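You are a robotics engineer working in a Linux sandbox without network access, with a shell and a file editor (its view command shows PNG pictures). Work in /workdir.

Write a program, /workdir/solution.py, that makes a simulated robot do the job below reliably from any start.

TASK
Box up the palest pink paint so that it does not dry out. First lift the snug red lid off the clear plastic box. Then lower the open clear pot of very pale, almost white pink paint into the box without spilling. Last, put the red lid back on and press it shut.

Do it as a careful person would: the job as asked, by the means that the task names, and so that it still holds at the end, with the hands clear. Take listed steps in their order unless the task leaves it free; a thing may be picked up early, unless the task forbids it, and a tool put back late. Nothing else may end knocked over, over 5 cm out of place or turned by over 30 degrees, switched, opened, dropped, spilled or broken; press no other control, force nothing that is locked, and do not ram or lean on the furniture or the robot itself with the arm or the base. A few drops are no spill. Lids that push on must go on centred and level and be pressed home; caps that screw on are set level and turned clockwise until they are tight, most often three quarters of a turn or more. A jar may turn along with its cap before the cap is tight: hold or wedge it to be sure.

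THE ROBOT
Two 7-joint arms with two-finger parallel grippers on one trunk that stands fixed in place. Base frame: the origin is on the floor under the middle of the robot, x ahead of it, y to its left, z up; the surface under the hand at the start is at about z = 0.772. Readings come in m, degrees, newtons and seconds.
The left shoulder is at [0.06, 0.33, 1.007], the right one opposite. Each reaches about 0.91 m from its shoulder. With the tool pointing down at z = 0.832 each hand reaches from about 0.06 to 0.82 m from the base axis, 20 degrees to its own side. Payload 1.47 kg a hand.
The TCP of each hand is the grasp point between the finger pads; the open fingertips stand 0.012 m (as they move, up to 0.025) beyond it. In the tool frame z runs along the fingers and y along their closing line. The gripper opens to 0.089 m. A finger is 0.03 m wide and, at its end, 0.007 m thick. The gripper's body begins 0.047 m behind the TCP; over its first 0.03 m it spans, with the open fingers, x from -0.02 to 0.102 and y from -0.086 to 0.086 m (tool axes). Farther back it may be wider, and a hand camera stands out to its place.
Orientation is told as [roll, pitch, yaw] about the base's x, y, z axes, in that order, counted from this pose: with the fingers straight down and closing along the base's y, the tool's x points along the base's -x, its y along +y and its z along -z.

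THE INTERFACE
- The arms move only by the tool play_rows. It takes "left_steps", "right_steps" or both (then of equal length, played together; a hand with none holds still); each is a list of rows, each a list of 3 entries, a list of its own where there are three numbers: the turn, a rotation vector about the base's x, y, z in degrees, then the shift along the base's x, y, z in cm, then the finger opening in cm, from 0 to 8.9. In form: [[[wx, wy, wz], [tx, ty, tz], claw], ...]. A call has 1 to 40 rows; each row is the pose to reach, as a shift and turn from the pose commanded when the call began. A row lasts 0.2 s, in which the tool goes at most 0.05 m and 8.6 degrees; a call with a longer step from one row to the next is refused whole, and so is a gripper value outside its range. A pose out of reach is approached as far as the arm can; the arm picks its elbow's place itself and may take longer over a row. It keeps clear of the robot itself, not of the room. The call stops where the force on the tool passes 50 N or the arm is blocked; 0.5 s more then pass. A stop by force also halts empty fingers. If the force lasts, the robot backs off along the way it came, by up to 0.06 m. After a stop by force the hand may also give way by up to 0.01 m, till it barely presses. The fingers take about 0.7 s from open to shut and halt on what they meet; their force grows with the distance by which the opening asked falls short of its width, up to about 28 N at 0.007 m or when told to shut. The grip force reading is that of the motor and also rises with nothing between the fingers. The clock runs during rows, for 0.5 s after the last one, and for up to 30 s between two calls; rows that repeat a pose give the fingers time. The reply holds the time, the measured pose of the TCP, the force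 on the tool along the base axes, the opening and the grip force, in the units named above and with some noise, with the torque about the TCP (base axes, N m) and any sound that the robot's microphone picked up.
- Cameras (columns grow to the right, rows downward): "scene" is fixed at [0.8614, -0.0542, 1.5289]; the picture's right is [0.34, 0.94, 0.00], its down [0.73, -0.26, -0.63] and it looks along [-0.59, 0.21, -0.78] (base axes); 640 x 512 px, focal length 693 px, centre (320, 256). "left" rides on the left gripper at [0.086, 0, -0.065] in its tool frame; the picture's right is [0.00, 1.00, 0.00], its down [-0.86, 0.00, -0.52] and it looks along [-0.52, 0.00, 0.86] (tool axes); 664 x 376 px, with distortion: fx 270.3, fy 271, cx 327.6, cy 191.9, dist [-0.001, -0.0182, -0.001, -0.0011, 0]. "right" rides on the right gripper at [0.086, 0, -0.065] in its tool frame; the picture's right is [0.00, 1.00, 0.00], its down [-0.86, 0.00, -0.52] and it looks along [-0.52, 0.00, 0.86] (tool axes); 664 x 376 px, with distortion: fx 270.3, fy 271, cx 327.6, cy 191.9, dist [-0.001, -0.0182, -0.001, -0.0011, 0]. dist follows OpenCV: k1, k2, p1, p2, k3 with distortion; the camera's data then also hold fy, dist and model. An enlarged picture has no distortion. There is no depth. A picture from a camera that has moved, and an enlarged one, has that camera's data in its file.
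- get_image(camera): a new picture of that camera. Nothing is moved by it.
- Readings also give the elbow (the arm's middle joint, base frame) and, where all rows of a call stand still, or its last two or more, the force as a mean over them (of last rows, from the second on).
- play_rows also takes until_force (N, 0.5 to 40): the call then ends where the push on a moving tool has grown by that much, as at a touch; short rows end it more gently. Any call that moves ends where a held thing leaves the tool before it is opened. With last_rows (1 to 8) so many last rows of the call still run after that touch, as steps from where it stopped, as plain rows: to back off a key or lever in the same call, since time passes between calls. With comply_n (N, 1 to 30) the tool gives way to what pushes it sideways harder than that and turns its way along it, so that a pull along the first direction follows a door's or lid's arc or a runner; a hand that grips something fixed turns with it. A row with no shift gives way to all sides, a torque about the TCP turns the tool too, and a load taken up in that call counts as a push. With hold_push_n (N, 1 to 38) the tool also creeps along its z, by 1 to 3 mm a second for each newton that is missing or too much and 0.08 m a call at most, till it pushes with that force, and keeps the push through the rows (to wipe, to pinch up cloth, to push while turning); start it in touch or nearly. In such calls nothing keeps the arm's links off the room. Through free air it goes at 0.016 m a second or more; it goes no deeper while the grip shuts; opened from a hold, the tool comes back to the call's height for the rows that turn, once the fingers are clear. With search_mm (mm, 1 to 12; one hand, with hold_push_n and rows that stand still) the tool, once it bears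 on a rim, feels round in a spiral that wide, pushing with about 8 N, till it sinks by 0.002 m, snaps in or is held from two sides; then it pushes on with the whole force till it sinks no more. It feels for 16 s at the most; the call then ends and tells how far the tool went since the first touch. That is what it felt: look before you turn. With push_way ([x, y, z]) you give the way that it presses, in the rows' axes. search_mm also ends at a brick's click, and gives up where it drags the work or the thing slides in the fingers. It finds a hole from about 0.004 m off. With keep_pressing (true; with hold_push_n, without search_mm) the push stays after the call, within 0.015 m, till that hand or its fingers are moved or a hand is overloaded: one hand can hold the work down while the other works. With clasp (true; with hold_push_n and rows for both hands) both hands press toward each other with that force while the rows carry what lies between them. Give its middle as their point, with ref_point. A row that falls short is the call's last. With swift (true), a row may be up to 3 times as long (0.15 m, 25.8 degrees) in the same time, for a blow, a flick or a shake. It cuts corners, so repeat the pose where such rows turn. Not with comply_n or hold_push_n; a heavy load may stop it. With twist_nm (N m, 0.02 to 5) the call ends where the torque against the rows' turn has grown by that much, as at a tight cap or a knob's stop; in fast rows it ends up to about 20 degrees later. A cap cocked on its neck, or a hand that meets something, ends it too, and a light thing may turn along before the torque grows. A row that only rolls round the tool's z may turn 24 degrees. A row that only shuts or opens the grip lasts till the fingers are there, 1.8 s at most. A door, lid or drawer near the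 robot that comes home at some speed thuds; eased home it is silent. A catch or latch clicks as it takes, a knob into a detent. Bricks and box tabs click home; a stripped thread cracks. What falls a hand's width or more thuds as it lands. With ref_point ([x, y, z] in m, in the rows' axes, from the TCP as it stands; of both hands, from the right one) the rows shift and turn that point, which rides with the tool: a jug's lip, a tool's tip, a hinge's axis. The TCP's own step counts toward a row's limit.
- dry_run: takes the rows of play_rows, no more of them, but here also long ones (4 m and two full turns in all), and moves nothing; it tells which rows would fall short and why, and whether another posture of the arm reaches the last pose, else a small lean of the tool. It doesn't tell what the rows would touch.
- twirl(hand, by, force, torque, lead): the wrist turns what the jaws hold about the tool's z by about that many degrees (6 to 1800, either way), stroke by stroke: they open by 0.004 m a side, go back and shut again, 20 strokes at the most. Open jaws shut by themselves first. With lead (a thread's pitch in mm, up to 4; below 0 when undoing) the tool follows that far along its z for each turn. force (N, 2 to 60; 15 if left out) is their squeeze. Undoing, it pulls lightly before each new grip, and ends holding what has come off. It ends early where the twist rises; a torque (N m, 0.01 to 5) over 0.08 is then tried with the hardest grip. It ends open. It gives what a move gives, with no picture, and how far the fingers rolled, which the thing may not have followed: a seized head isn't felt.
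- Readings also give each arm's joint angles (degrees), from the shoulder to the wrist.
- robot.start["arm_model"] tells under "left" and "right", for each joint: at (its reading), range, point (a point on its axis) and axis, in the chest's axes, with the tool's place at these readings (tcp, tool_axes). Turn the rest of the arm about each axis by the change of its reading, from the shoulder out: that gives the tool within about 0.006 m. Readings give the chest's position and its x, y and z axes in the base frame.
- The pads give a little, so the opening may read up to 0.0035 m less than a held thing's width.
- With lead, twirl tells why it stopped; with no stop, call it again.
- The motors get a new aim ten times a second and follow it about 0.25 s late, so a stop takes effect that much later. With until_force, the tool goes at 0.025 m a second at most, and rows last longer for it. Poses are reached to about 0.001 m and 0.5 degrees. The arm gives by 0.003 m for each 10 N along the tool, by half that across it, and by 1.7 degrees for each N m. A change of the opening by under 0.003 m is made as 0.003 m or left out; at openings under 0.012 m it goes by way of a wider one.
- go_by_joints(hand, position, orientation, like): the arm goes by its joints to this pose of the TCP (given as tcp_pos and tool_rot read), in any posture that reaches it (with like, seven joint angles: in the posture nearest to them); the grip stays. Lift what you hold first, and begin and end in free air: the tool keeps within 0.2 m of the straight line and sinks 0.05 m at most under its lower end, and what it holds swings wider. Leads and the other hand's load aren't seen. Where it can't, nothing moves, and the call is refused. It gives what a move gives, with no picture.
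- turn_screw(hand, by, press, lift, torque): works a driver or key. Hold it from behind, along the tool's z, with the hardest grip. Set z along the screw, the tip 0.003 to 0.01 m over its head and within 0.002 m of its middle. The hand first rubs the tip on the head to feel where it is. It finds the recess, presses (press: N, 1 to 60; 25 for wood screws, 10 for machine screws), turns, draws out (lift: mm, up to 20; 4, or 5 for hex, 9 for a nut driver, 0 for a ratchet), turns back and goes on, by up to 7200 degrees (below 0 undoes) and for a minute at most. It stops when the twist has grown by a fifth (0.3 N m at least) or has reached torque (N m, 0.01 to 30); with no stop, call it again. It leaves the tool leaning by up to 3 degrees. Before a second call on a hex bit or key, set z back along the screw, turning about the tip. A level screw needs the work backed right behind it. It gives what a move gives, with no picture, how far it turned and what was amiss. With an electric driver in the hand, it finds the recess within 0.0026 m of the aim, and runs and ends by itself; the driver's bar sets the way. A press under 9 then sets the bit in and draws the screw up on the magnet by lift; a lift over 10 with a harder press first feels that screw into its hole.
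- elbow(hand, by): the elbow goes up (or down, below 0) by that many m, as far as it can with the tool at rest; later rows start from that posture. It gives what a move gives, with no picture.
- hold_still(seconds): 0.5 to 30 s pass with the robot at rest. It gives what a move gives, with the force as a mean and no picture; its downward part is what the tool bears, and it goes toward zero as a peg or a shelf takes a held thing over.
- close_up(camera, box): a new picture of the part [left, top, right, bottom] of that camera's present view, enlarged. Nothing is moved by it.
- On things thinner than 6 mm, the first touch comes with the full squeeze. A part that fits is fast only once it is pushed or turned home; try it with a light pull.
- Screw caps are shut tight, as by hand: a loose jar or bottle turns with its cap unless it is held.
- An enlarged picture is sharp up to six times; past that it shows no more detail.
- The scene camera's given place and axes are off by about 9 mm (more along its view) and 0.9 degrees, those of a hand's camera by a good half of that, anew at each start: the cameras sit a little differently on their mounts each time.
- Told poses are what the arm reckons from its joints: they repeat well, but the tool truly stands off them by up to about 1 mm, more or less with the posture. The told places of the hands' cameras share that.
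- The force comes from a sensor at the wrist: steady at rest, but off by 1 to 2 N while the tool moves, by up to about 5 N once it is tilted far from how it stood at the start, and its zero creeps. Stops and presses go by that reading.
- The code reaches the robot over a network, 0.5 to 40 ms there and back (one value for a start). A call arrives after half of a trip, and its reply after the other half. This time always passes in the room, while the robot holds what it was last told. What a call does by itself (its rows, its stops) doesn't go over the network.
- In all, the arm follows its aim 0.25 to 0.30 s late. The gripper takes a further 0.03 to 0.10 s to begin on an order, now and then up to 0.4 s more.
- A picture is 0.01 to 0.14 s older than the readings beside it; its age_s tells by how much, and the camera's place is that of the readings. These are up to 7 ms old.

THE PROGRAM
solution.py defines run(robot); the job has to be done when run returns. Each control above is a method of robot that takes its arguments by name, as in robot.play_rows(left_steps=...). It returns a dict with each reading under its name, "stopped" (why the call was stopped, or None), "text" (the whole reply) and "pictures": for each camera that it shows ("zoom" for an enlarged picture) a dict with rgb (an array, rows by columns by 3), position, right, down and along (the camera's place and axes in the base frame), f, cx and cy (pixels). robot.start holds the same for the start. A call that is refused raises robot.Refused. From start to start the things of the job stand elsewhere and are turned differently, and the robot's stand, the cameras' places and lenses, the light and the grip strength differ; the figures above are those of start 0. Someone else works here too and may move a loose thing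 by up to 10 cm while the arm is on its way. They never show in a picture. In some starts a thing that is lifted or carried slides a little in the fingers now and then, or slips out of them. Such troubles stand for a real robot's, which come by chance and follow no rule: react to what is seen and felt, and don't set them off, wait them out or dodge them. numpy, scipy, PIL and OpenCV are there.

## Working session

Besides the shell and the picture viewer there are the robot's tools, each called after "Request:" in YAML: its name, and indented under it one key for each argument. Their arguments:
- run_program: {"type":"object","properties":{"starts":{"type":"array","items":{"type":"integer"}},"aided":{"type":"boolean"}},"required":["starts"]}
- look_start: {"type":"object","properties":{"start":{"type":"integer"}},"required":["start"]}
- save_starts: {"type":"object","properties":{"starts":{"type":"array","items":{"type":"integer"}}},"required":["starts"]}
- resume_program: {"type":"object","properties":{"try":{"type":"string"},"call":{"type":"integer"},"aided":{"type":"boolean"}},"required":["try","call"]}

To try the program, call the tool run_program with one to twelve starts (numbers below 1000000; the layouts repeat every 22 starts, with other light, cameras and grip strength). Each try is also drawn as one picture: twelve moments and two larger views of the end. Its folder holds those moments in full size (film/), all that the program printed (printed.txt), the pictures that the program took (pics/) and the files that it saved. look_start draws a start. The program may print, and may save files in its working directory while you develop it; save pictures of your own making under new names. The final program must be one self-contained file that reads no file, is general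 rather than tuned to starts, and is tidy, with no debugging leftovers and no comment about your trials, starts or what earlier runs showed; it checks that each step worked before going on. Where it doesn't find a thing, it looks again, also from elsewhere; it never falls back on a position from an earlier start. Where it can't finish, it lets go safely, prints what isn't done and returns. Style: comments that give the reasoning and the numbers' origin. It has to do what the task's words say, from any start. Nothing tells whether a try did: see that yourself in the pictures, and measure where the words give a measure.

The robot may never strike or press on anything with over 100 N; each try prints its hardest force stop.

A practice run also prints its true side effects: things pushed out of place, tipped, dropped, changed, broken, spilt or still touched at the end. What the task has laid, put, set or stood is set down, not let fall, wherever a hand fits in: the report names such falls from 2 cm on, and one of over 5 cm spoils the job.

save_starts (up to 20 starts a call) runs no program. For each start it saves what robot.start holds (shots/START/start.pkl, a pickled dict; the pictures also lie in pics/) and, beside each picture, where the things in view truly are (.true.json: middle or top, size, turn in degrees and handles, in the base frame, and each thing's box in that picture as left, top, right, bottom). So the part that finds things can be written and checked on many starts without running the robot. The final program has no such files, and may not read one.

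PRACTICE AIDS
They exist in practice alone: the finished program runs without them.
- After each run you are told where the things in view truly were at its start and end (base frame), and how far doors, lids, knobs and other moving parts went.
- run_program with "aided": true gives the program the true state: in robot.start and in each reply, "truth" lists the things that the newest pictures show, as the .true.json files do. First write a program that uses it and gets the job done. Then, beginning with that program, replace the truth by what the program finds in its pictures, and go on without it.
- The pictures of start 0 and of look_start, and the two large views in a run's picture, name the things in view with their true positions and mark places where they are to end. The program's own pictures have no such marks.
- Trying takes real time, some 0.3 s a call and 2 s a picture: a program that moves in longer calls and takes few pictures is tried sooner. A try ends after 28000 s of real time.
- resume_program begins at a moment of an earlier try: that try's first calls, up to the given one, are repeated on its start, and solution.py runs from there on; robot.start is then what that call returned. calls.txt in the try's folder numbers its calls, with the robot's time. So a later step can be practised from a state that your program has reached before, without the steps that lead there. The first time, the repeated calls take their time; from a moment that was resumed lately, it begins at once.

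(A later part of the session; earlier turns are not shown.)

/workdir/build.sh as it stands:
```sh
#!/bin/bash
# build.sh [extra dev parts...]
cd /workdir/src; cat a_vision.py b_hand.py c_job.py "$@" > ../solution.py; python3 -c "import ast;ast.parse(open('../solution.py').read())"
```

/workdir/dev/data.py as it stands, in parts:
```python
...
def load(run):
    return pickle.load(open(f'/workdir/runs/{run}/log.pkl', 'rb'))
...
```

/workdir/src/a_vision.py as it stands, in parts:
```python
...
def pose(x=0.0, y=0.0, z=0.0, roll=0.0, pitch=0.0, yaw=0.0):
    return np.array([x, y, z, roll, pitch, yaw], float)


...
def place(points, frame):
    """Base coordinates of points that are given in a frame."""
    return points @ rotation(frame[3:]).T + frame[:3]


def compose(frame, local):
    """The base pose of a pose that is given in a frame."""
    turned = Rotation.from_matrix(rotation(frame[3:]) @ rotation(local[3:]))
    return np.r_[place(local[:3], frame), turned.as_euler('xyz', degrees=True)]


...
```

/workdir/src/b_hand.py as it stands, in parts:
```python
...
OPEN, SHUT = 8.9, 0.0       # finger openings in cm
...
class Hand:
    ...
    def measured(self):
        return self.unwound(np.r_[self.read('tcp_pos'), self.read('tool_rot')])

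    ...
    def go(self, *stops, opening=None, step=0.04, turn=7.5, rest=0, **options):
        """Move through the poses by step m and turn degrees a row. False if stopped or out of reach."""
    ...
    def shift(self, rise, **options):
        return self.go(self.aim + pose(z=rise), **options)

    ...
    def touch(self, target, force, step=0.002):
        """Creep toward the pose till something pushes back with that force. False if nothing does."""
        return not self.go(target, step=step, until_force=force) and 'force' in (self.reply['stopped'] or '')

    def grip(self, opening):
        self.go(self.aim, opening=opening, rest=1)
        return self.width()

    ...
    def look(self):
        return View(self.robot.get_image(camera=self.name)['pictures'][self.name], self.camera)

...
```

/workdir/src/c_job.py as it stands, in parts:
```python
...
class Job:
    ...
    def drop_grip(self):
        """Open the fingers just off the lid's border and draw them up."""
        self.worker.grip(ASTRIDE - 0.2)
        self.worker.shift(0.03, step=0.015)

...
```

```bash
cd /workdir; sed -n '/put_pot_in/,$p' runs/021_start2/trace.txt | cut -c1-170 | head -80; echo; sed -n '/lay_lid_on/,$p' runs/021_start20/trace.txt | cut -c1-200 | head -40
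```

```text
 62  93.4 put_pot_in r [545.2 -51.8 959.9 0.1 -0.2 -89.6] F [-0.2, -0.1, -0.1] w 0.0888    
      paint put_pot_in 20 [546.5 -54.5 822.0 0.0 0.0 0.0]
      fit measure_box 21 RIM [532.8 -51.8 830.9 -0.1 0.0 0.4] vs guess [-0.1 -0.1 -0.0 -0.1 -0.0 0.0] [0.99] 
 66  97.0 locate_lid r [507.8 84.2 979.7 0.0 15.4 -179.9] F [-0.3, -0.5, 0.0] w 0.0888    
      find_lid locate_lid 22 ('[531.7 83.4 787.6 -0.7 -3.7 0.3]', 1.0, '[0.2 0.2 0.5 1.4 0.6 0.2]')
 68  98.5 pinch_lid r [526.1 42.4 868.5 0.7 3.8 -179.6] F [-0.8, 0.1, 0.2] w 0.0236    
      fit lid_still_there 23 LID [532.7 83.4 785.6 -0.4 -3.2 0.3] vs guess [0.8 -0.0 -2.1 0.3 0.5 0.0] [0.93] 
 70  99.6 pinch_lid r [530.6 41.5 825.3 0.5 3.4 -179.6] F [-0.3, 0.2, 0.6] w 0.0236    
 71 101.6 pinch_lid r [531.2 41.6 815.1 0.5 3.4 -179.7] F [-0.2, -0.2, 0.9] w 0.0236 STOP stopped in row 8 (right hand): the force on t   
 72 102.8 pinch_lid r [531.1 41.5 815.2 0.5 3.4 -179.7] F [-0.4, -0.1, 0.4] w 0.012    
 73 104.4 lay_lid_on r [531.5 10.5 888.1 0.2 2.5 -179.6] F [-0.1, -0.2, 0.2] w 0.0 STOP stopped in row 5 (right hand): the held thing   
        TRUE lid [0.54, 0.058, 0.785] yaw -1.0 tilt 3
 74 105.5 drop_grip r [531.5 10.5 888.2 0.2 2.5 -179.6] F [-0.2, -0.1, 0.2] w 0.022    
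 75 106.7 drop_grip r [531.7 10.5 918.9 0.2 2.6 -179.6] F [-0.6, -0.1, 0.1] w 0.022    
      fit lid_lies_in_seat 25 LID [530.1 -54.2 846.1 -5.0 3.7 3.5] vs guess [-2.7 -2.5 13.2 -4.9 3.7 3.0] [0.01 0.04] 
 78 108.8 locate_lid r [508.1 83.3 979.5 -0.1 14.7 180.0] F [-0.5, -0.6, 0.0] w 0.022    
      find_lid locate_lid 26 ('[541.4 57.8 787.2 -0.7 -3.7 -0.7]', 0.96, '[0.2 0.1 0.6 1.4 0.8 0.2]')
 80 110.3 pinch_lid r [536.8 101.8 867.1 0.7 3.7 179.2] F [-0.3, 0.2, 0.5] w 0.0248    
      fit lid_still_there 27 LID [542.4 57.8 785.8 -0.2 -3.0 -0.8] vs guess [0.9 0.1 -1.5 0.5 0.7 -0.1] [0.9] 
 82 112.2 pinch_lid r [540.9 101.6 825.1 0.1 3.0 179.2] F [-0.2, -0.1, 0.0] w 0.0248    
 83 114.2 pinch_lid r [541.6 101.7 815.0 0.2 3.0 179.2] F [-0.1, -0.3, 0.6] w 0.0248 STOP stopped in row 7 (right hand): the force on t   
 84 115.3 pinch_lid r [541.6 101.8 815.1 0.2 3.0 179.2] F [-0.3, -0.3, 0.4] w 0.012    
 85 116.8 lay_lid_on r [539.8 84.6 888.7 0.0 2.6 179.2] F [-0.3, -0.2, 0.2] w 0.0 STOP stopped in row 4 (right hand): the held thing   
        TRUE lid [0.547, 0.076, 0.785] yaw -2.0 tilt 3
 86 117.9 drop_grip r [539.9 84.5 888.6 0.0 2.6 179.2] F [-0.3, -0.1, 0.0] w 0.022    
 87 119.9 drop_grip r [539.5 84.4 917.7 0.0 2.6 179.2] F [-0.3, -0.1, 0.1] w 0.022    
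      fit lid_lies_in_seat 29 LID [538.4 -49.9 842.6 3.0 6.5 -7.1] vs guess [5.6 1.9 9.6 3.1 6.5 -7.5] [0.05 0.04] 
 90 121.1 locate_lid r [516.9 57.7 979.0 0.0 14.9 -179.9] F [-0.4, -0.7, 0.1] w 0.022    
      find_lid locate_lid 30 ('[549.1 75.5 787.3 1.2 -3.8 -2.1]', 0.97, '[0.2 0.2 0.5 1.5 0.7 0.2]')
 92 122.7 pinch_lid r [542.7 30.9 865.9 -1.3 3.9 178.1] F [-0.3, -0.2, 0.5] w 0.0248    
      fit lid_still_there 31 LID [550.3 75.6 785.3 -0.0 -3.1 -2.0] vs guess [1.0 0.1 -2.1 -1.3 0.7 0.1] [0.93] 
 94 123.7 pinch_lid r [546.8 32.9 824.0 0.2 3.3 178.1] F [-0.2, 0.0, 0.0] w 0.0248    
 95 125.5 pinch_lid r [546.3 32.6 815.0 0.2 3.2 178.1] F [0.0, 0.0, 0.6] w 0.0252 STOP stopped in row 6 (right hand): the force on t   
 96 126.7 pinch_lid r [546.3 32.5 815.2 0.2 3.2 178.1] F [-0.5, -0.1, 0.6] w 0.012    
 97 129.0 lay_lid_on r [532.4 -94.9 888.2 -0.1 0.0 -179.8] F [-0.3, 0.1, -0.2] w 0.012    
        TRUE lid [0.53, -0.052, 0.859] yaw 0.0 tilt 0
 98 129.8 align_lid r [532.7 -94.7 888.3 -0.1 0.0 -179.8] F [0.0, 0.0, -0.3] w 0.012    
      fit align_lid 33 LID [532.9 -51.6 858.7 -0.3 -0.4 0.1] vs guess [0.1 0.1 -0.2 -0.2 -0.4 -0.3] [0.51 0.78] 
101 130.8 align_lid r [533.3 -95.0 874.0 0.0 -0.6 -179.3] F [-0.2, -0.1, -0.1] w 0.012    
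        TRUE lid [0.53, -0.052, 0.844] yaw 1.0 tilt 0
      fit align_lid 35 LID [532.7 -51.9 843.5 -0.0 0.6 0.8] vs guess [-0.1 -0.2 -0.4 0.1 0.5 0.4] [0.37 0.8 ] 
104 132.1 lay_lid_on r [532.8 -94.6 865.0 0.1 0.1 -179.8] F [0.0, 0.0, -0.1] w 0.012    
        TRUE lid [0.531, -0.051, 0.835] yaw 0.0 tilt 0
105 133.3 drop_grip r [532.8 -94.6 865.0 0.1 0.0 -179.8] F [-0.1, 0.0, 0.0] w 0.022    
106 134.5 drop_grip r [532.2 -94.8 895.1 0.0 0.1 -179.8] F [-0.2, -0.1, 0.0] w 0.022    
      fit lid_lies_in_seat 37 LID [532.8 -51.8 832.3 -0.3 0.1 0.6] vs guess [0.1 -0.1 -0.6 -0.2 0.1 0.1] [0.71 0.92] 
109 136.2 press_lid r [533.4 -51.3 886.1 0.0 0.1 -179.8] F [-0.1, 0.0, 0.2] w 0.0    
110 136.9 press_lid r [533.3 -51.4 870.1 0.1 0.1 -179.8] F [0.0, 0.1, -0.1] w 0.0    
111 138.7 press_lid r [533.4 -51.3 861.2 0.1 0.0 -179.8] F [-0.2, 0.2, 0.5] w 0.0 STOP stopped in row 7 (right hand): the force on t   
112 140.1 press_lid r [533.9 -51.0 861.0 0.0 0.2 -179.7] F [-2.8, -1.1, 8.0] w 0.0    
        TRUE lid [0.531, -0.051, 0.832] yaw 1.0 tilt 0
113 141.5 press_lid r [533.9 -50.9 860.7 -0.1 0.3 -179.7] F [-5.3, -3.3, 16.3] w 0.0    
114 142.8 press_lid r [534.1 -50.7 859.6 -0.2 0.1 -179.7] F [-8.1, -5.2, 21.9] w 0.0   HEARD snap 
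115 144.6 press_lid r [532.9 -52.5 901.4 -0.1 -0.1 -179.7] F [-0.2, 0.0, 0.0] w 0.0    
      fit press_lid 39 LID [533.0 -51.8 831.1 -0.3 0.1 0.5] vs guess [0.2 -0.0 0.2 -0.1 0.1 0.1] [0.65 0.92] 
118 145.9 let_go r [532.7 -52.1 1000.2 -0.1 -0.2 -179.7] F [-0.2, -0.1, -0.1] w 0.0    
119 149.1 let_go r [499.7 -360.0 1049.9 0.0 0.0 -89.9] F [-0.3, 0.0, 0.0] w 0.0    [2.7, -7.6, -6.1, 111.6, -0.9, 75.9, -93.3]
120 150.3 release_box l [471.0 -51.6 798.9 -0.1 67.7 -179.8] F [-2.1, 0.5, 1.3] w 0.0888    
121 152.6 release_box l [411.4 -51.6 919.5 -0.2 67.6 -179.9] F [-2.0, -0.1, 1.5] w 0.0888    

 74 104.7 lay_lid_on r [579.7 43.5 888.4 0.2 0.6 179.4] F [-0.1, 0.1, 0.1] w 0.0 STOP stopped in row 8 (right hand): the held thing   
        TRUE lid [0.585, 0.122, 0.812] yaw -3.0 tilt 44
 75 106.0 drop_grip r [579.8 43.3 888.1 0.3 0.5 179.4] F [-0.2, 0.1, -0.1] w 0.0221    
 76 107.2 drop_grip r [579.4 43.9 919.5 0.2 0.6 179.4] F [-0.2, 0.0, -0.2] w 0.0221    
      fit lid_lies_in_seat 25 LID [567.9 53.2 835.9 2.9 0.2 -3.1] vs guess [-11.4 1.7 3.3 3.1 0.1 -2.9] [0.23 0.34] 
 79 108.6 locate_lid r [557.3 188.6 980.9 0.0 15.0 179.8] F [0.2, 0.1, 0.2] w 0.0221    
      find_lid locate_lid 26 ('[583.2 123.6 811.0 -44.4 0.7 -3.1]', 0.96, '[0.2 0.2 0.5 0.5 0.6 0.2]')
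 81 109.8 locate_lid r [558.5 123.2 980.4 -0.1 14.9 179.9] F [-0.4, 0.0, -0.1] w 0.0221    
      find_lid locate_lid 27 ('[583.9 123.7 811.5 -44.0 0.8 -3.0]', 0.9, '[0.2 0.1 0.5 0.3 0.6 0.2]')
 83 111.9 drag_lid_flat r [582.2 149.4 928.3 -0.1 1.8 176.8] F [-0.1, 0.1, -0.1] w 0.0  SHORT [40.7, 65.9, 11.8, 21.6, -12.1, 91.6, 48.2]  
 84 117.2 drag_lid_flat r [582.9 150.9 886.8 0.2 1.4 176.8] F [-0.2, 0.0, -0.1] w 0.0    
 85 121.8 drag_lid_flat r [584.9 152.3 847.4 0.1 0.7 176.3] F [0.0, 0.1, 0.2] w 0.0    
 86 125.8 drag_lid_flat r [585.6 153.2 817.3 0.0 0.0 176.3] F [-0.2, 0.0, 0.1] w 0.0 STOP stopped in row 18 (right hand): the force on    
 87 127.1 drag_lid_flat r [584.1 165.6 816.6 0.3 0.3 176.3] F [-0.5, 0.2, -0.1] w 0.0  SHORT [42.3, 78.2, 8.7, 16.9, -8.9, 85.1, 48.6]  
 88 128.1 drag_lid_flat r [583.1 163.9 846.5 0.1 0.4 176.3] F [-0.1, -0.3, 0.3] w 0.0  SHORT [42.1, 73.9, 8.1, 19.9, -8.2, 86.2, 48.6]  
 89 129.8 locate_lid r [581.7 163.6 858.1 0.1 0.5 176.3] F [-0.1, 0.0, 0.0] w 0.0  SHORT [41.9, 69.6, 6.9, 26.0, -6.9, 84.3, 48.7]  
      find_lid locate_lid 28 ('[584.6 123.6 811.5 -43.6 1.0 -3.0]', 0.8, '[0.1 0.2 0.2 0.4 0.2 0.2]')
 91 130.8 locate_lid r [581.1 161.8 879.0 -0.5 0.5 176.3] F [-0.1, 0.1, 0.7] w 0.0  SHORT [42.4, 67.0, 4.1, 27.3, -3.8, 85.0, 47.9]  
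      find_lid locate_lid 29 ('[584.5 123.6 811.5 -44.0 1.0 -2.9]', 0.87, '[0.1 0.2 0.2 0.4 0.3 0.1]')
 93 131.9 drag_lid_flat r [579.6 160.8 888.4 -0.5 0.4 176.3] F [-0.2, -0.1, 0.1] w 0.0  SHORT [42.6, 69.0, 3.8, 22.1, -3.5, 88.3, 47.7]  
 94 137.2 drag_lid_flat r [583.2 156.9 851.0 -0.3 0.3 176.3] F [-0.2, -0.1, 0.1] w 0.0    
 95 141.6 drag_lid_flat r [586.4 154.0 817.0 0.1 0.5 175.8] F [-0.1, -0.1, 0.2] w 0.0 STOP stopped in row 19 (right hand): the force on    
 96 143.0 drag_lid_flat r [586.0 166.7 816.3 0.1 0.5 175.8] F [0.0, -0.1, -0.2] w 0.0  SHORT [43.5, 76.0, 0.1, 20.9, -0.5, 82.9, 47.8]  
 97 144.0 drag_lid_flat r [584.1 165.0 846.6 0.0 0.6 175.8] F [-0.2, -0.2, -0.1] w 0.0  SHORT [43.4, 73.9, 0.5, 19.9, -0.9, 85.8, 47.8]  
 98 145.0 locate_lid r [583.1 163.4 858.9 0.0 0.6 175.8] F [-0.4, -0.1, 0.4] w 0.0  SHORT [43.3, 70.4, 1.0, 24.3, -1.4, 84.9, 47.9]  
      find_lid locate_lid 30 ('[584.6 123.6 811.0 -43.6 1.0 -3.0]', 0.8, '[0.1 0.2 0.2 0.4 0.2 0.2]')
100 146.0 locate_lid r [580.7 162.0 868.2 0.0 0.6 175.8] F [-0.3, 0.0, -0.1] w 0.0  SHORT [43.5, 66.5, 0.2, 29.9, -0.7, 83.1, 47.8]  
      find_lid locate_lid 31 ('[584.6 123.7 811.5 -43.8 1.0 -3.0]', 0.86, '[0.1 0.2 0.2 0.4 0.2 0.1]')
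102 147.1 drag_lid_flat r [580.7 160.9 885.4 -0.5 0.5 175.8] F [-0.3, 0.2, 0.3] w 0.0  SHORT [43.2, 67.9, 0.5, 24.6, -0.4, 86.8, 47.6]  
103 151.4 drag_lid_flat r [583.3 157.2 847.8 -0.4 0.3 175.8] F [-0.2, -0.3, 0.1] w 0.0    
104 155.5 drag_lid_flat r [586.4 154.2 816.5 -0.1 0.3 176.1] F [-0.3, 0.0, 1.1] w 0.0 STOP stopped in row 18 (right hand): the force on    
105 156.9 drag_lid_flat r [585.6 166.9 815.5 -0.1 0.3 176.0] F [-0.3, -0.2, 0.0] w 0.0  SHORT [43.6, 76.1, -1.1, 20.8, 0.9, 82.8, 47.2]  
106 157.8 drag_lid_flat r [584.3 165.9 845.1 -0.2 0.6 176.0] F [-0.2, -0.1, 0.0] w 0.0  SHORT [43.8, 71.1, -1.2, 25.2, 0.9, 83.1, 47.3]  
107 158.7 locate_lid r [583.2 165.3 857.8 -0.3 0.6 176.0] F [-0.3, -0.2, 0.0] w 0.0  SHORT [43.8, 70.7, -1.2, 24.0, 0.9, 84.6, 47.3]  
      find_lid locate_lid 32 ('[496.7 90.8 779.5 2.6 -17.3 12.6]', 0.47, '[2.7 0.6 1.2 0.9 0.4 0.3]')
109 160.4 locate_lid r [582.1 163.2 876.0 -0.4 0.9 176.0] F [-0.2, -0.2, 0.1] w 0.0  SHORT [43.7, 71.8, -1.1, 18.9, 0.7, 88.4, 47.3]  
      find_lid locate_lid 33 ('[584.3 125.9 811.1 -43.1 0.9 -2.9]', 0.87, '[0.1 0.2 0.2 0.4 0.3 0.1]')
111 162.1 locate_lid r [580.6 162.2 888.8 -0.5 0.9 176.0] F [-0.2, -0.1, 0.0] w 0.0  SHORT [43.7, 70.4, -1.1, 19.5, 0.7, 89.1, 47.3]  
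      find_lid locate_lid 34 ('[584.1 125.6 811.1 -43.3 1.0 -2.9]', 0.88, '[0.1 0.2 0.3 0.4 0.3 0.1]')
113 163.8 drag_lid_flat r [579.6 161.4 898.5 -0.6 1.0 176.0] F [-0.3, -0.1, -0.1] w 0.0  SHORT [43.7, 67.7, -0.7, 22.8, 0.3, 88.4, 47.3]  
```

```bash
cd /workdir; cat dev/cal2.py dev/show.py dev/data.py; ls dev shots | head -100; ls runs/021_start20
```

```text
import sys; sys.path.insert(0,'/workdir/dev'); sys.path.insert(0,'/workdir/src')
from data import *; from a_vision import *
import a_vision as av, time
np.set_printoptions(suppress=True,linewidth=220)
POT='pot of pale pink paint'
def fmt(p): return np.round(np.r_[p[:3]*1000,p[3:]],2)
def mk(e,cams):
    cam=cams.setdefault(e['cam'],Camera()); pic=e['pic']
    return View(pic,cam)
def calibrated(r):
    L=load(r); d={}
    for e in L: d.setdefault(e['tag'],e)
    cams={}
    for tags in (('Hcal0','Hcal90','Hcal180','prehold_hi','prehold'),('Wcal0','Wcal90','Wcal180','Whover')):
        c=np.array(d[tags[0]]['known']['lid']['centre'][:2]+[0.8315,0,0,d[tags[0]]['known']['lid']['yaw']])
        V=[mk(d[t],cams) for t in tags]; cam=V[0].camera
        cam.fit=fit(LID,V,c,STANDING,32,cam)
    return L,d,cams
def newrun(r):
    """cameras calibrated from the 'calibrate' pictures of a run of the real program"""
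    L=load(r); cams={}
    for c in ('left','right'):
        E=[e for e in L if e['tag']=='calibrate' and e['cam']==c][-3:]
        V=[mk(e,cams) for e in E]; g=np.median([level(find_lid(v,ON_BOX).pose,LID_ON_BOX_Z) for v in V],0)
        cams[c].fit=fit(LID,V,g,STANDING,48,cams[c]); cams[c].views=V
    return L,cams
import sys; sys.path.insert(0,'/workdir/dev')
from data import *
L=load(sys.argv[1]); idx=[int(a) for a in sys.argv[4:]] or range(len(L))
mont([L[i]['pic']['rgb'] for i in idx],int(sys.argv[2]),'/tmp/m.png',['%d %s'%(i,L[i]['tag']) for i in idx],float(sys.argv[3]))
import pickle, glob, numpy as np, cv2
def load(run):
    return pickle.load(open(f'/workdir/runs/{run}/log.pkl', 'rb'))
RUNS = ['018_start%d' % s for s in (1, 2, 3, 5, 6, 7, 9, 12, 13, 14, 15, 16)] + ['017_start0', '017_start20']
def mont(ims, n, out, labels=None, scale=1.0):
    T = []
    for k, i in enumerate(ims):
        i = np.ascontiguousarray(i[:, :, ::-1]) if i.ndim == 3 else cv2.cvtColor(i, cv2.COLOR_GRAY2BGR)
        if scale != 1: i = cv2.resize(i, None, fx=scale, fy=scale, interpolation=cv2.INTER_AREA if scale < 1 else cv2.INTER_CUBIC)
        if labels: cv2.putText(i, str(labels[k]), (4, 14), 0, .5, (0, 255, 255), 1)
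        T.append(i)
    H = max(t.shape[0] for t in T); W = max(t.shape[1] for t in T)
    T = [cv2.copyMakeBorder(t, 0, H - t.shape[0], 0, W - t.shape[1], 0) for t in T]
    while len(T) % n: T.append(np.zeros_like(T[0]))
    cv2.imwrite(out, np.vstack([np.hstack(T[k:k + n]) for k in range(0, len(T), n)]))
dev:
cal.py
cal2.py
data.py
e1.py
e10.py
e11.py
e12.py
e13.py
e14.py
e15.py
e16.py
e2.py
e3.py
e4.py
e5.py
e6.py
e7.py
e8.py
e9.py
learn_lid.py
lib.py
lib2.py
show.py
t1.py
t10.py
t2.py
t3.py
t4.py
t5.py
t6.py
t7.py
t8.py
t9.py
vis0.py
vis1.py

shots:
0
1
10
11
12
13
14
15
16
17
18
19
2
20
21
22
23
24
25
26
27
28
29
3
30
31
32
33
34
35
36
37
38
39
4
5
6
7
8
9
calls.txt
film
film.png
log.pkl
pics
printed.txt
solution.py
trace.txt
```

```bash
cd /workdir; cat > dev/lay.py <<'E'
import json,glob,numpy as np
for s in range(22):
    T={}
    for f in glob.glob(f'/workdir/shots/{s}/**/*.true.json',recursive=True):
        j=json.load(open(f)); j=j if isinstance(j,list) else j.get('things',j)
        for t in j: T[t['name']]=t
    b=np.array(T['lid']['centre'][:2]); p=np.array(T['pot of pale pink paint']['centre'][:2]) if 'pot of pale pink paint' in T else np.array([np.nan]*2)
    d=lambda q,sd: np.hypot(q[0]-.06,q[1]-sd*.33)
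    sd=-np.sign(p[1]-b[1]); park=b+[0,sd*.135]
    others=sorted([(np.round(np.array(t['centre'][:2])-b,2).tolist(),n[:14]) for n,t in T.items() if 'centre' in t and n not in('lid','odds box','pot of pale pink paint')],key=lambda e:np.hypot(*e[0]))[:3]
    print(s,b,np.round(p-b,3),'L pot %.2f park %.2f | R pot %.2f park %.2f'%(d(p,1),d(park+[0,.043],1),d(p,-1),d(park-[0,.043],-1)),others)
E
python3 dev/lay.py
```

```text
0 [0.48 0.05] [0.11  0.168] L pot 0.54 park 0.56 | R pot 0.76 park 0.47 [([0.3, 0.06], 'pot of violet '), ([0.32, -0.04], 'pot of purple '), ([0.23, -0.3], 'rinse jar')]
1 [ 0.53 -0.05] [ 0.131 -0.121] L pot 0.78 park 0.51 | R pot 0.62 park 0.60 [([0.24, 0.12], 'pot of violet '), ([0.23, -0.3], 'rinse jar'), ([0.04, 0.43], 'finished canva')]
2 [ 0.53 -0.05] [ 0.149 -0.082] L pot 0.77 park 0.51 | R pot 0.65 park 0.60 [([0.24, 0.12], 'pot of violet '), ([0.04, 0.43], 'finished canva')]
3 [0.58 0.  ] [ 0.055 -0.114] L pot 0.73 park 0.54 | R pot 0.61 park 0.67 []
4 [0.58 0.  ] [0.09  0.111] L pot 0.65 park 0.67 | R pot 0.75 park 0.54 [([0.04, 0.43], 'finished canva')]
5 [0.53 0.  ] [ 0.14  -0.013] L pot 0.70 park 0.49 | R pot 0.69 park 0.63 []
6 [ 0.48 -0.05] [0.078 0.11 ] L pot 0.57 park 0.63 | R pot 0.63 park 0.43 []
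7 [0.48 0.  ] [0.093 0.203] L pot 0.53 park 0.60 | R pot 0.74 park 0.45 [([0.3, 0.06], 'pot of violet '), ([0.04, 0.43], 'finished canva')]
8 [0.48 0.  ] [0.093 0.15 ] L pot 0.54 park 0.60 | R pot 0.70 park 0.45 []
9 [0.48 0.  ] [0.041 0.14 ] L pot 0.50 park 0.60 | R pot 0.66 park 0.45 []
10 [0.48 0.  ] [0.104 0.161] L pot 0.55 park 0.60 | R pot 0.72 park 0.45 []
11 [0.48 0.  ] [0.037 0.15 ] L pot 0.49 park 0.60 | R pot 0.66 park 0.45 [([0.24, 0.12], 'pot of violet '), ([0.04, 0.43], 'finished canva')]
12 [0.58 0.  ] [0.133 0.162] L pot 0.67 park 0.67 | R pot 0.82 park 0.54 []
13 [ 0.53 -0.05] [0.031 0.112] L pot 0.57 park 0.67 | R pot 0.64 park 0.48 [([0.04, 0.43], 'finished canva')]
14 [0.53 0.05] [ 0.105 -0.107] L pot 0.69 park 0.48 | R pot 0.64 park 0.67 [([0.25, -0.05], 'pot of violet '), ([0.23, -0.3], 'rinse jar'), ([0.04, 0.43], 'finished canva')]
15 [0.48 0.  ] [0.027 0.123] L pot 0.49 park 0.60 | R pot 0.64 park 0.45 []
16 [ 0.53 -0.05] [0.139 0.108] L pot 0.67 park 0.67 | R pot 0.72 park 0.48 []
17 [ 0.53 -0.05] [0.121 0.121] L pot 0.65 park 0.67 | R pot 0.71 park 0.48 []
18 [0.48 0.  ] [0.11  0.168] L pot 0.55 park 0.60 | R pot 0.73 park 0.45 []
19 [0.53 0.  ] [0.118 0.149] L pot 0.62 park 0.63 | R pot 0.76 park 0.49 [([0.04, 0.43], 'finished canva')]
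20 [0.58 0.05] [ 0.143 -0.121] L pot 0.77 park 0.53 | R pot 0.71 park 0.70 []
21 [ 0.53 -0.05] [0.066 0.131] L pot 0.59 park 0.67 | R pot 0.68 park 0.48 []
```

View /workdir/runs/021_start20/film.png

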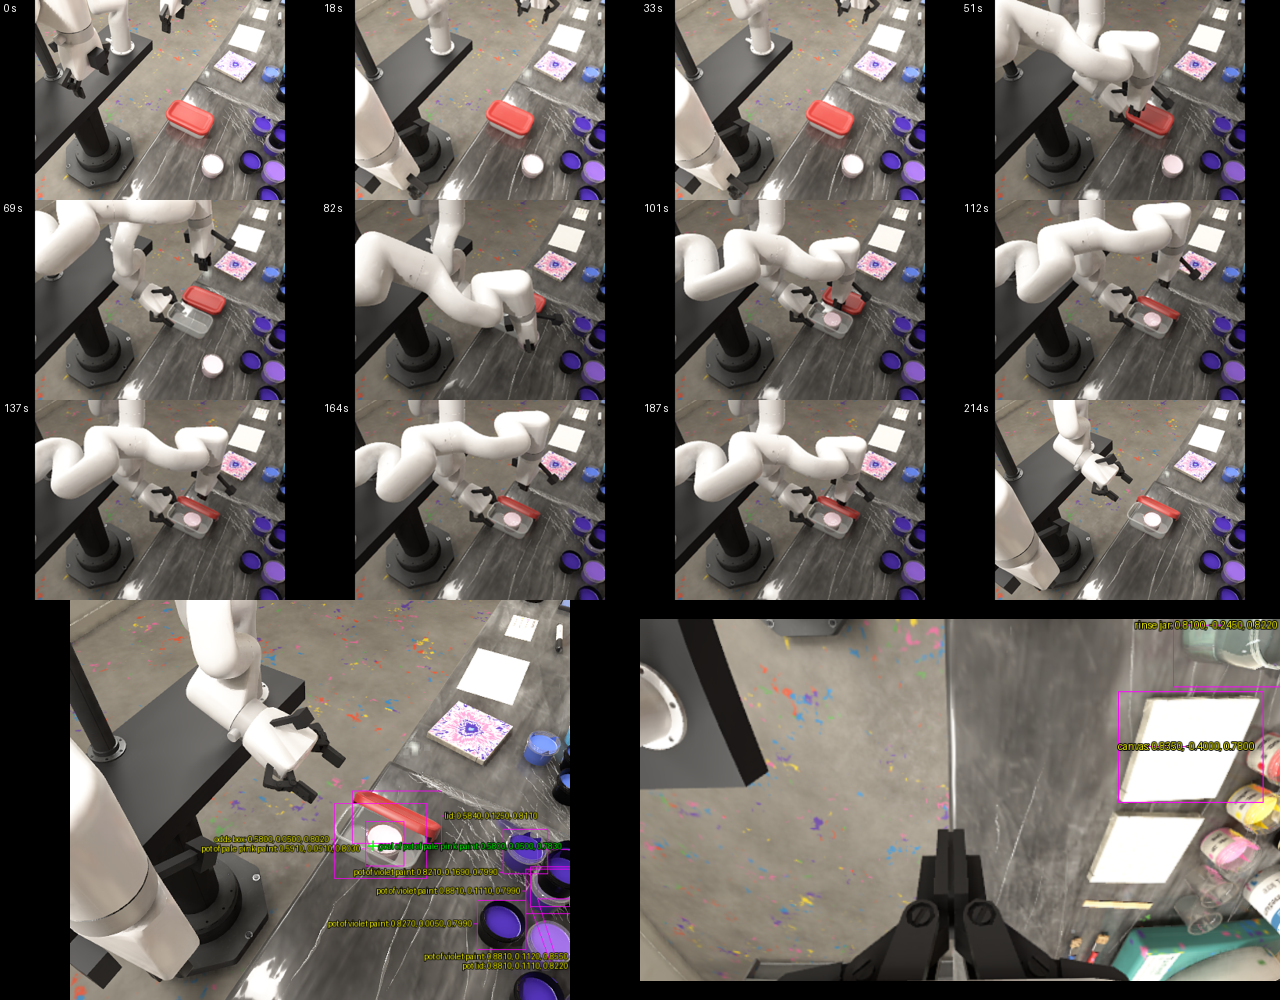

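```bash
cd /workdir; grep -nE "cam \[|measure_box|hold_box|pull_lid|pinch_lid" runs/021_start20/trace.txt | cut -c1-190; sed -n 70,84p runs/021_start20/calls.txt | cut -c1-200; head -5 runs/021_start20/calls.txt | cut -c1-200
```

```text
13:      fit calibrate 3 LID [580.4 49.6 831.3 -0.0 0.0 -0.7] vs guess [-1.4 -1.2 -0.2 -0.0 0.0 -0.4] [1.   0.99 1.  ] cam [3.2 -5.4 6.8 -0.0 0.2 0.5]
22:      fit calibrate 6 LID [578.4 51.2 831.6 -0.0 0.0 -0.2] vs guess [-0.8 3.6 0.1 -0.0 0.0 -0.5] [1. 1. 1.] cam [0.4 1.5 -11.4 -0.2 0.8 1.0]
28: 22  39.2 hold_box l [460.9 50.9 920.1 1.0 68.0 -179.6] F [0.4, 0.4, 0.6] w 0.0888    
30: 24  40.6 hold_box l [468.1 50.3 817.1 0.8 67.9 -179.8] F [0.2, 0.2, 0.5] w 0.0888    
32: 26  43.6 hold_box l [521.1 49.1 798.4 0.8 67.9 -179.7] F [0.0, 0.3, 0.4] w 0.0888    
33: 27  45.2 hold_box l [520.8 48.9 798.5 0.7 67.9 -179.8] F [0.1, 0.4, 0.7] w 0.0785    
38:      fit tie_cameras 13 LID [579.1 51.3 830.6 -0.0 0.0 -0.2] vs guess [0.0 0.0 0.0 0.0 0.0 0.0] [0.95] cam [-0.5 -3.3 6.8 0.2 0.6 -0.0]
40: 34  51.3 pinch_lid r [549.1 9.1 911.6 0.1 0.0 179.9] F [0.0, -0.2, 0.0] w 0.024    
42: 36  52.3 pinch_lid r [549.0 9.2 869.3 0.1 -0.1 179.9] F [0.0, 0.0, 0.0] w 0.024    
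43: 37  54.1 pinch_lid r [548.9 9.0 861.1 0.1 -0.1 179.9] F [-0.2, -0.4, 0.6] w 0.024 STOP stopped in row 7 (right hand): the force on t   
44: 38  55.5 pinch_lid r [548.8 8.3 861.0 0.2 -0.1 180.0] F [-0.8, -3.0, 0.4] w 0.012    
45: 39  56.8 pull_lid_off l [521.1 49.5 798.3 0.8 68.2 -179.6] F [-1.2, 4.7, 8.6] w 0.0785    
46: 40  57.9 pull_lid_off l [521.4 49.5 798.3 0.9 68.5 -179.5] F [-2.7, 5.7, 12.1] w 0.0785    
47: 41  60.2 pull_lid_off r [548.3 9.4 884.8 0.1 -0.1 179.9] F [0.0, -0.2, -0.4] w 0.012   HEARD pop 
49: 42  61.0 pull_lid_off l [520.2 48.6 798.6 0.9 68.1 -179.8] F [0.1, 0.0, 1.1] w 0.0785    
58:      fit measure_box 16 RIM [579.2 51.3 830.7 -0.1 0.1 -0.3] vs guess [0.1 -0.0 0.1 -0.1 0.1 -0.1] [0.99] 
76:      fit measure_box 21 RIM [579.3 51.5 830.6 -0.2 0.1 -0.2] vs guess [0.1 0.2 -0.1 -0.1 -0.0 0.1] [0.94] 
79: 69  97.7 pinch_lid r [574.3 146.1 867.5 -0.2 3.7 178.8] F [-0.1, 0.0, -0.1] w 0.0235    
81: 71  98.7 pinch_lid r [579.0 146.2 824.2 0.0 2.5 178.8] F [-0.3, -0.1, 0.1] w 0.0235    
82: 72 100.7 pinch_lid r [579.8 146.4 815.2 -0.1 2.6 178.8] F [-0.2, -0.4, 0.7] w 0.0235 STOP stopped in row 8 (right hand): the force on t   
83: 73 102.6 pinch_lid r [579.9 146.5 815.3 -0.2 2.7 178.8] F [-0.5, -0.3, 1.9] w 0.012    
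70 97.7 s get_image
71 98.7 s play_rows
72 100.7 s play_rows
73 102.6 s play_rows
74 104.7 s play_rows
75 106.0 s play_rows
76 107.2 s play_rows
77 107.2 s get_image
78 107.2 s get_image
79 108.6 s play_rows
80 108.6 s get_image
81 109.8 s play_rows
82 109.9 s get_image
83 111.9 s play_rows
84 117.2 s play_rows
1 2.0 s go_by_joints
2 3.9 s go_by_joints
3 4.0 s get_image
4 7.2 s play_rows
5 7.2 s get_image
```

```bash
cd /workdir; cat > src/x_exp.py <<'E'

def P(s):
    v = np.array([float(t) for t in s.split()]); v[:3] /= 1000; return v
def _state20(robot):
    job = Job(robot); job.holder, job.worker = job.hands
    job.holder.camera.error = P('-0.5 -3.3 6.8 0.2 0.6 0'); job.worker.camera.error = P('0.4 1.5 -11.4 -0.2 0.8 1.0')
    job.box = job.box_at_first = P('579.3 51.5 830.6 -0.2 0.1 -0.2'); job.holder.opening = SHUT; job.holding_box = True; job.lid_is_shut = False
    job.lid = P('583.9 123.7 811.5 -44.0 0.8 -3.0'); job.worker.opening = 2.2
    return job
E
cat > src/x_b.py <<'E'
def _run(robot):
    job = _state20(robot); w = job.worker
    # (b) drag by the low border's upper inner edge
    edge = place(np.array([0, 0.037, 0.0085]), job.lid)
    print('edge', edge)
    def tool(tip):
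        return compose(pose(*tip, pitch=25, yaw=180), pose(-0.015, 0, 0.0243))
    print(tool(edge))
    tip = edge + [0, 0.004, 0]
    w.go(tool(tip + [0, 0, 0.08]), opening=SHUT); w.look()
    w.go(tool(tip + [0, 0, 0.012]))
    print(w.touch(tool(tip - [0, 0, 0.01]), 2.2)); w.look(); job.holder.look()
    for k in range(4):
        w.go(w.aim + pose(y=0.02), step=0.005, hold_push_n=2); w.aim = w.measured(); job.holder.look()
    w.shift(0.05); w.look()
E
./build.sh z_dev.py x_exp.py x_b.py
```

```text
(no output)
```

Request:
resume_program:
  try: "021_start20"
  call: 81
  aided: true

```text
start 20: the program ran to its end; ended at 121 s after 16 calls; force stops 0; side effects: lid box is still touched; picture: runs/022_start20/film.png
truly, at the start (base frame, m): odds box middle [0.58, 0.05, 0.802], turned 0.0 degrees; pot of pale pink paint middle [0.723, -0.071, 0.799], turned -159.0 degrees; lid middle [0.58, 0.05, 0.831], turned 0.0 degrees
truly, at the end (base frame, m): odds box middle [0.58, 0.05, 0.802], turned 0.0 degrees; pot of pale pink paint middle [0.591, 0.051, 0.803], turned -75.0 degrees; lid middle [0.585, 0.122, 0.812], turned -3.0 degrees; pot of violet paint middle [0.821, 0.169, 0.799], turned -139.0 degrees; finished canvas middle [0.62, 0.48, 0.756], turned -99.0 degrees; pot of violet paint middle [0.881, 0.112, 0.855], turned -121.0 degrees; pot of violet paint middle [0.827, 0.005, 0.799], turned -143.0 degrees; pot lid middle [0.881, 0.111, 0.822], turned -125.0 degrees; pot of violet paint middle [0.898, 0.186, 0.799], turned -137.0 degrees; pot of violet paint middle [0.881, 0.111, 0.799], turned -125.0 degrees; pot of cobalt paint middle [0.781, 0.486, 0.775], turned -131.0 degrees; pot of cobalt paint middle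 [0.867, 0.401, 0.775], turned -141.0 degrees; pot of violet paint middle [0.972, 0.203, 0.855], turned -146.0 degrees; pot lid middle [0.972, 0.203, 0.822], turned -154.0 degrees; pot of purple paint middle [0.903, 0.008, 0.799], turned -141.0 degrees; pot lid middle [0.962, 0.119, 0.822], turned -112.0 degrees
edge [0.58532886 0.15618991 0.79191394]
[  0.58865385   0.15618991   0.82027649   0.          25.         180.        ]
True
t 120.7
```

```bash
cd /workdir; cut -c1-200 runs/022_start20/trace.txt; python3 dev/show.py 022_start20 3 0.7
```

```text
        TRUE odd [0.58, 0.05, 0.802] yaw 0.0 tilt 0
        TRUE pot [0.591, 0.051, 0.803] yaw -75.0 tilt 0
        TRUE lid [0.585, 0.122, 0.812] yaw -3.0 tilt 44
  1 111.0 - r [588.9 161.0 901.2 0.1 25.1 -180.0] F [-0.5, 0.0, 0.3] w 0.0    
  3 112.0 - r [589.3 160.5 832.7 0.1 25.1 -180.0] F [-0.6, 0.0, 0.2] w 0.0    
  4 114.4 - r [588.9 161.0 818.9 0.2 25.0 -179.9] F [-0.5, 0.0, -0.2] w 0.0 STOP stopped in row 10 (right hand): the force on    
  7 115.8 - r [590.7 180.7 816.2 0.2 25.0 -179.9] F [-0.5, -0.1, -0.2] w 0.0    
  9 117.2 - r [591.6 201.0 812.9 0.2 25.0 -179.9] F [-0.4, 0.1, -0.3] w 0.0    
 11 118.5 - r [592.6 212.5 810.6 0.2 25.0 -180.0] F [-0.6, 0.0, -0.6] w 0.0 STOP stopped in row 4 (left hand): the arm was blo   
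 13 119.7 - r [592.9 222.0 809.1 0.2 25.0 -179.9] F [-0.4, 0.1, -0.5] w 0.0 STOP stopped in row 4 (left hand): the arm was blo   
 15 120.7 - r [592.6 221.8 858.6 0.2 24.9 -179.9] F [-0.5, 0.0, -0.5] w 0.0    
```

View /tmp/m.png

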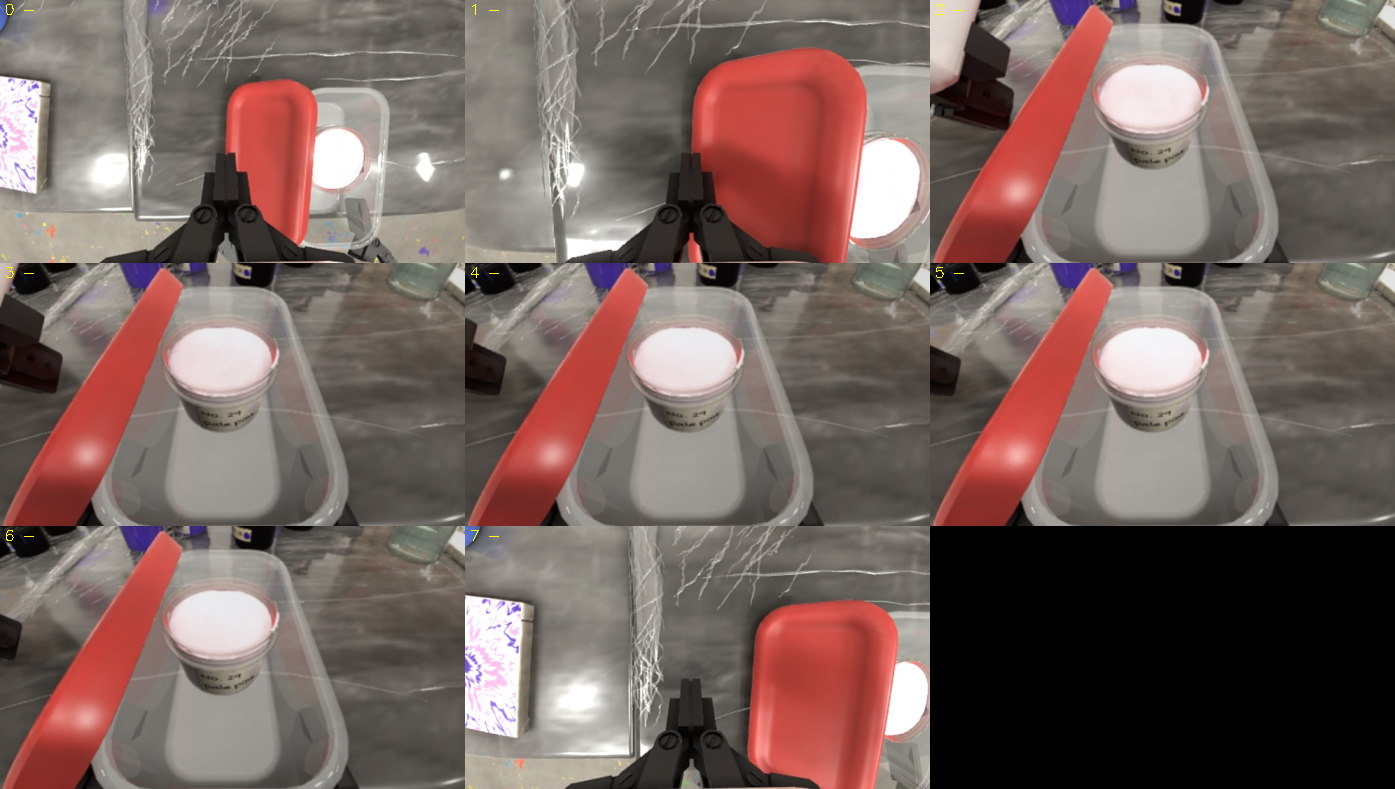

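```bash
cd /workdir; cat > src/x_c.py <<'E'
def _run(robot):
    job = _state20(robot); w = job.worker
    s = -1
    mid = place(np.array([-0.015, s * 0.043, 0.0]), job.lid)
    tcp = pose(mid[0], mid[1], mid[2] + 0.021, yaw=180 + job.lid[5])
    print(tcp)
    w.go(tcp + pose(z=0.05), opening=3.2); w.look()
    w.go(tcp + pose(z=0.012))
    print(w.touch(tcp, 2.2)); w.look(); job.holder.look()
    print(w.grip(SHUT)); w.look(); job.holder.look()
    w.shift(0.006, step=0.003); job.holder.look()
    w.go(w.aim + pose(y=0.07), step=0.01); job.holder.look()
    w.go(w.aim + pose(z=-0.006), step=0.003); job.holder.look()
    z0 = w.aim.copy()
    for th in (33, 22, 11, 4):
        t = np.radians(th); t0 = np.radians(44)
        w.go(z0 + pose(y=-0.092 * (np.cos(t) - np.cos(t0)), z=0.092 * (np.sin(t) - np.sin(t0))), step=0.005, until_force=12); job.holder.look()
    job.drop_grip(); w.shift(0.05); w.look()
E
./build.sh z_dev.py x_exp.py x_c.py; cat runs/022_start20/calls.txt | tail -5; ls runs/022_start20
```

```text
93 118.5 s get_image
94 119.7 s play_rows
95 119.7 s get_image
96 120.7 s play_rows
97 120.7 s get_image
calls.txt
film
film.png
log.pkl
pics
printed.txt
solution.py
trace.txt
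```

Request:
resume_program:
  try: "021_start20"
  call: 81
  aided: true

```text
start 20: the program ran to its end; ended at 129 s after 27 calls; force stops 0; side effects: lid box is still touched; picture: runs/023_start20/film.png
truly, at the start (base frame, m): odds box middle [0.58, 0.05, 0.802], turned 0.0 degrees; pot of pale pink paint middle [0.723, -0.071, 0.799], turned -159.0 degrees; lid middle [0.58, 0.05, 0.831], turned 0.0 degrees
truly, at the end (base frame, m): odds box middle [0.58, 0.05, 0.802], turned 0.0 degrees; pot of pale pink paint middle [0.591, 0.051, 0.803], turned -75.0 degrees; lid middle [0.587, 0.184, 0.785], turned -3.0 degrees; pot of violet paint middle [0.821, 0.169, 0.799], turned -139.0 degrees; pot of violet paint middle [0.827, 0.005, 0.799], turned -143.0 degrees; pot of violet paint middle [0.881, 0.112, 0.855], turned -121.0 degrees; pot lid middle [0.881, 0.111, 0.822], turned -125.0 degrees; pot of violet paint middle [0.881, 0.111, 0.799], turned -125.0 degrees; pot of violet paint middle [0.898, 0.186, 0.799], turned -137.0 degrees; finished canvas middle [0.62, 0.48, 0.756], turned -99.0 degrees; pot of purple paint middle [0.903, 0.008, 0.799], turned -141.0 degrees; pot lid middle [0.962, 0.119, 0.822], turned -112.0 degrees; pot of violet paint middle [0.962, 0.119, 0.799], turned -112.0 degrees; pot of violet paint middle [0.908, -0.083, 0.799], turned 28.0 degrees; pot of violet paint middle [0.972, 0.203, 0.855], turned -146.0 degrees; pot lid middle [0.972, 0.203, 0.822], turned -154.0 degrees
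[  0.56771966   0.09357392   0.86257683   0.           0.         177.        ]
False
0.0144
t 128.9
```

```bash
cd /workdir; cut -c1-200 runs/023_start20/trace.txt; python3 dev/show.py 023_start20 4 0.55
```

```text
        TRUE odd [0.58, 0.05, 0.802] yaw 0.0 tilt 0
        TRUE pot [0.591, 0.051, 0.803] yaw -75.0 tilt 0
        TRUE lid [0.585, 0.122, 0.812] yaw -3.0 tilt 44
  1 111.1 - r [568.1 93.8 912.5 -0.1 0.1 177.4] F [-0.1, 0.1, -0.2] w 0.0319    
  3 111.9 - r [569.6 94.0 877.4 -0.3 0.3 177.3] F [0.0, 0.2, 1.0] w 0.0319    
  4 113.8 - r [568.0 93.9 862.5 -0.1 0.1 177.4] F [0.0, 0.0, 0.1] w 0.0319    
  7 115.2 - r [567.9 95.2 866.2 -0.3 0.2 177.4] F [0.3, 0.9, 3.7] w 0.0144    
        TRUE lid [0.586, 0.132, 0.824] yaw -3.0 tilt 24
 10 116.6 - r [567.7 93.9 868.1 0.0 0.1 177.4] F [0.0, -0.1, -0.5] w 0.0139    
        TRUE lid [0.585, 0.131, 0.827] yaw -3.0 tilt 22
 12 118.8 - r [568.2 163.8 868.5 -0.1 0.2 177.4] F [0.2, -0.1, 0.0] w 0.0139    
        TRUE lid [0.586, 0.201, 0.827] yaw -3.0 tilt 22
 14 120.0 - r [567.9 163.6 862.8 -0.1 0.1 177.3] F [-0.1, -0.1, -0.2] w 0.0139    
        TRUE lid [0.585, 0.201, 0.821] yaw -3.0 tilt 22
 16 121.4 - r [568.0 152.1 849.0 -0.1 0.1 177.4] F [-0.2, 0.0, -0.3] w 0.0139    
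        TRUE lid [0.586, 0.19, 0.808] yaw -3.0 tilt 21
 18 122.7 - r [568.4 144.9 834.7 -0.4 0.5 177.5] F [0.1, 0.7, 1.6] w 0.0137    
        TRUE lid [0.586, 0.183, 0.796] yaw -3.0 tilt 17
 20 124.1 - r [568.8 140.3 819.3 -0.6 0.7 177.2] F [0.3, 0.2, 2.9] w 0.0125    
        TRUE lid [0.588, 0.181, 0.788] yaw -3.0 tilt 6
 22 125.3 - r [569.8 140.0 813.9 -0.7 0.6 177.2] F [-3.0, -3.3, 11.7] w 0.012    
        TRUE lid [0.588, 0.181, 0.785] yaw -3.0 tilt 3
 24 126.8 drop_grip r [569.8 140.1 814.0 -0.9 0.8 177.1] F [0.1, 0.0, 0.6] w 0.0221    
        TRUE lid [0.588, 0.187, 0.786] yaw -2.0 tilt 4
 25 128.0 drop_grip r [568.0 138.5 835.4 0.0 0.2 177.2] F [-0.1, -0.2, -0.3] w 0.0221    
        TRUE lid [0.587, 0.184, 0.785] yaw -3.0 tilt 3
 26 128.9 - r [568.1 138.3 885.1 0.0 0.2 177.2] F [0.0, 0.0, -0.3] w 0.0221    
```

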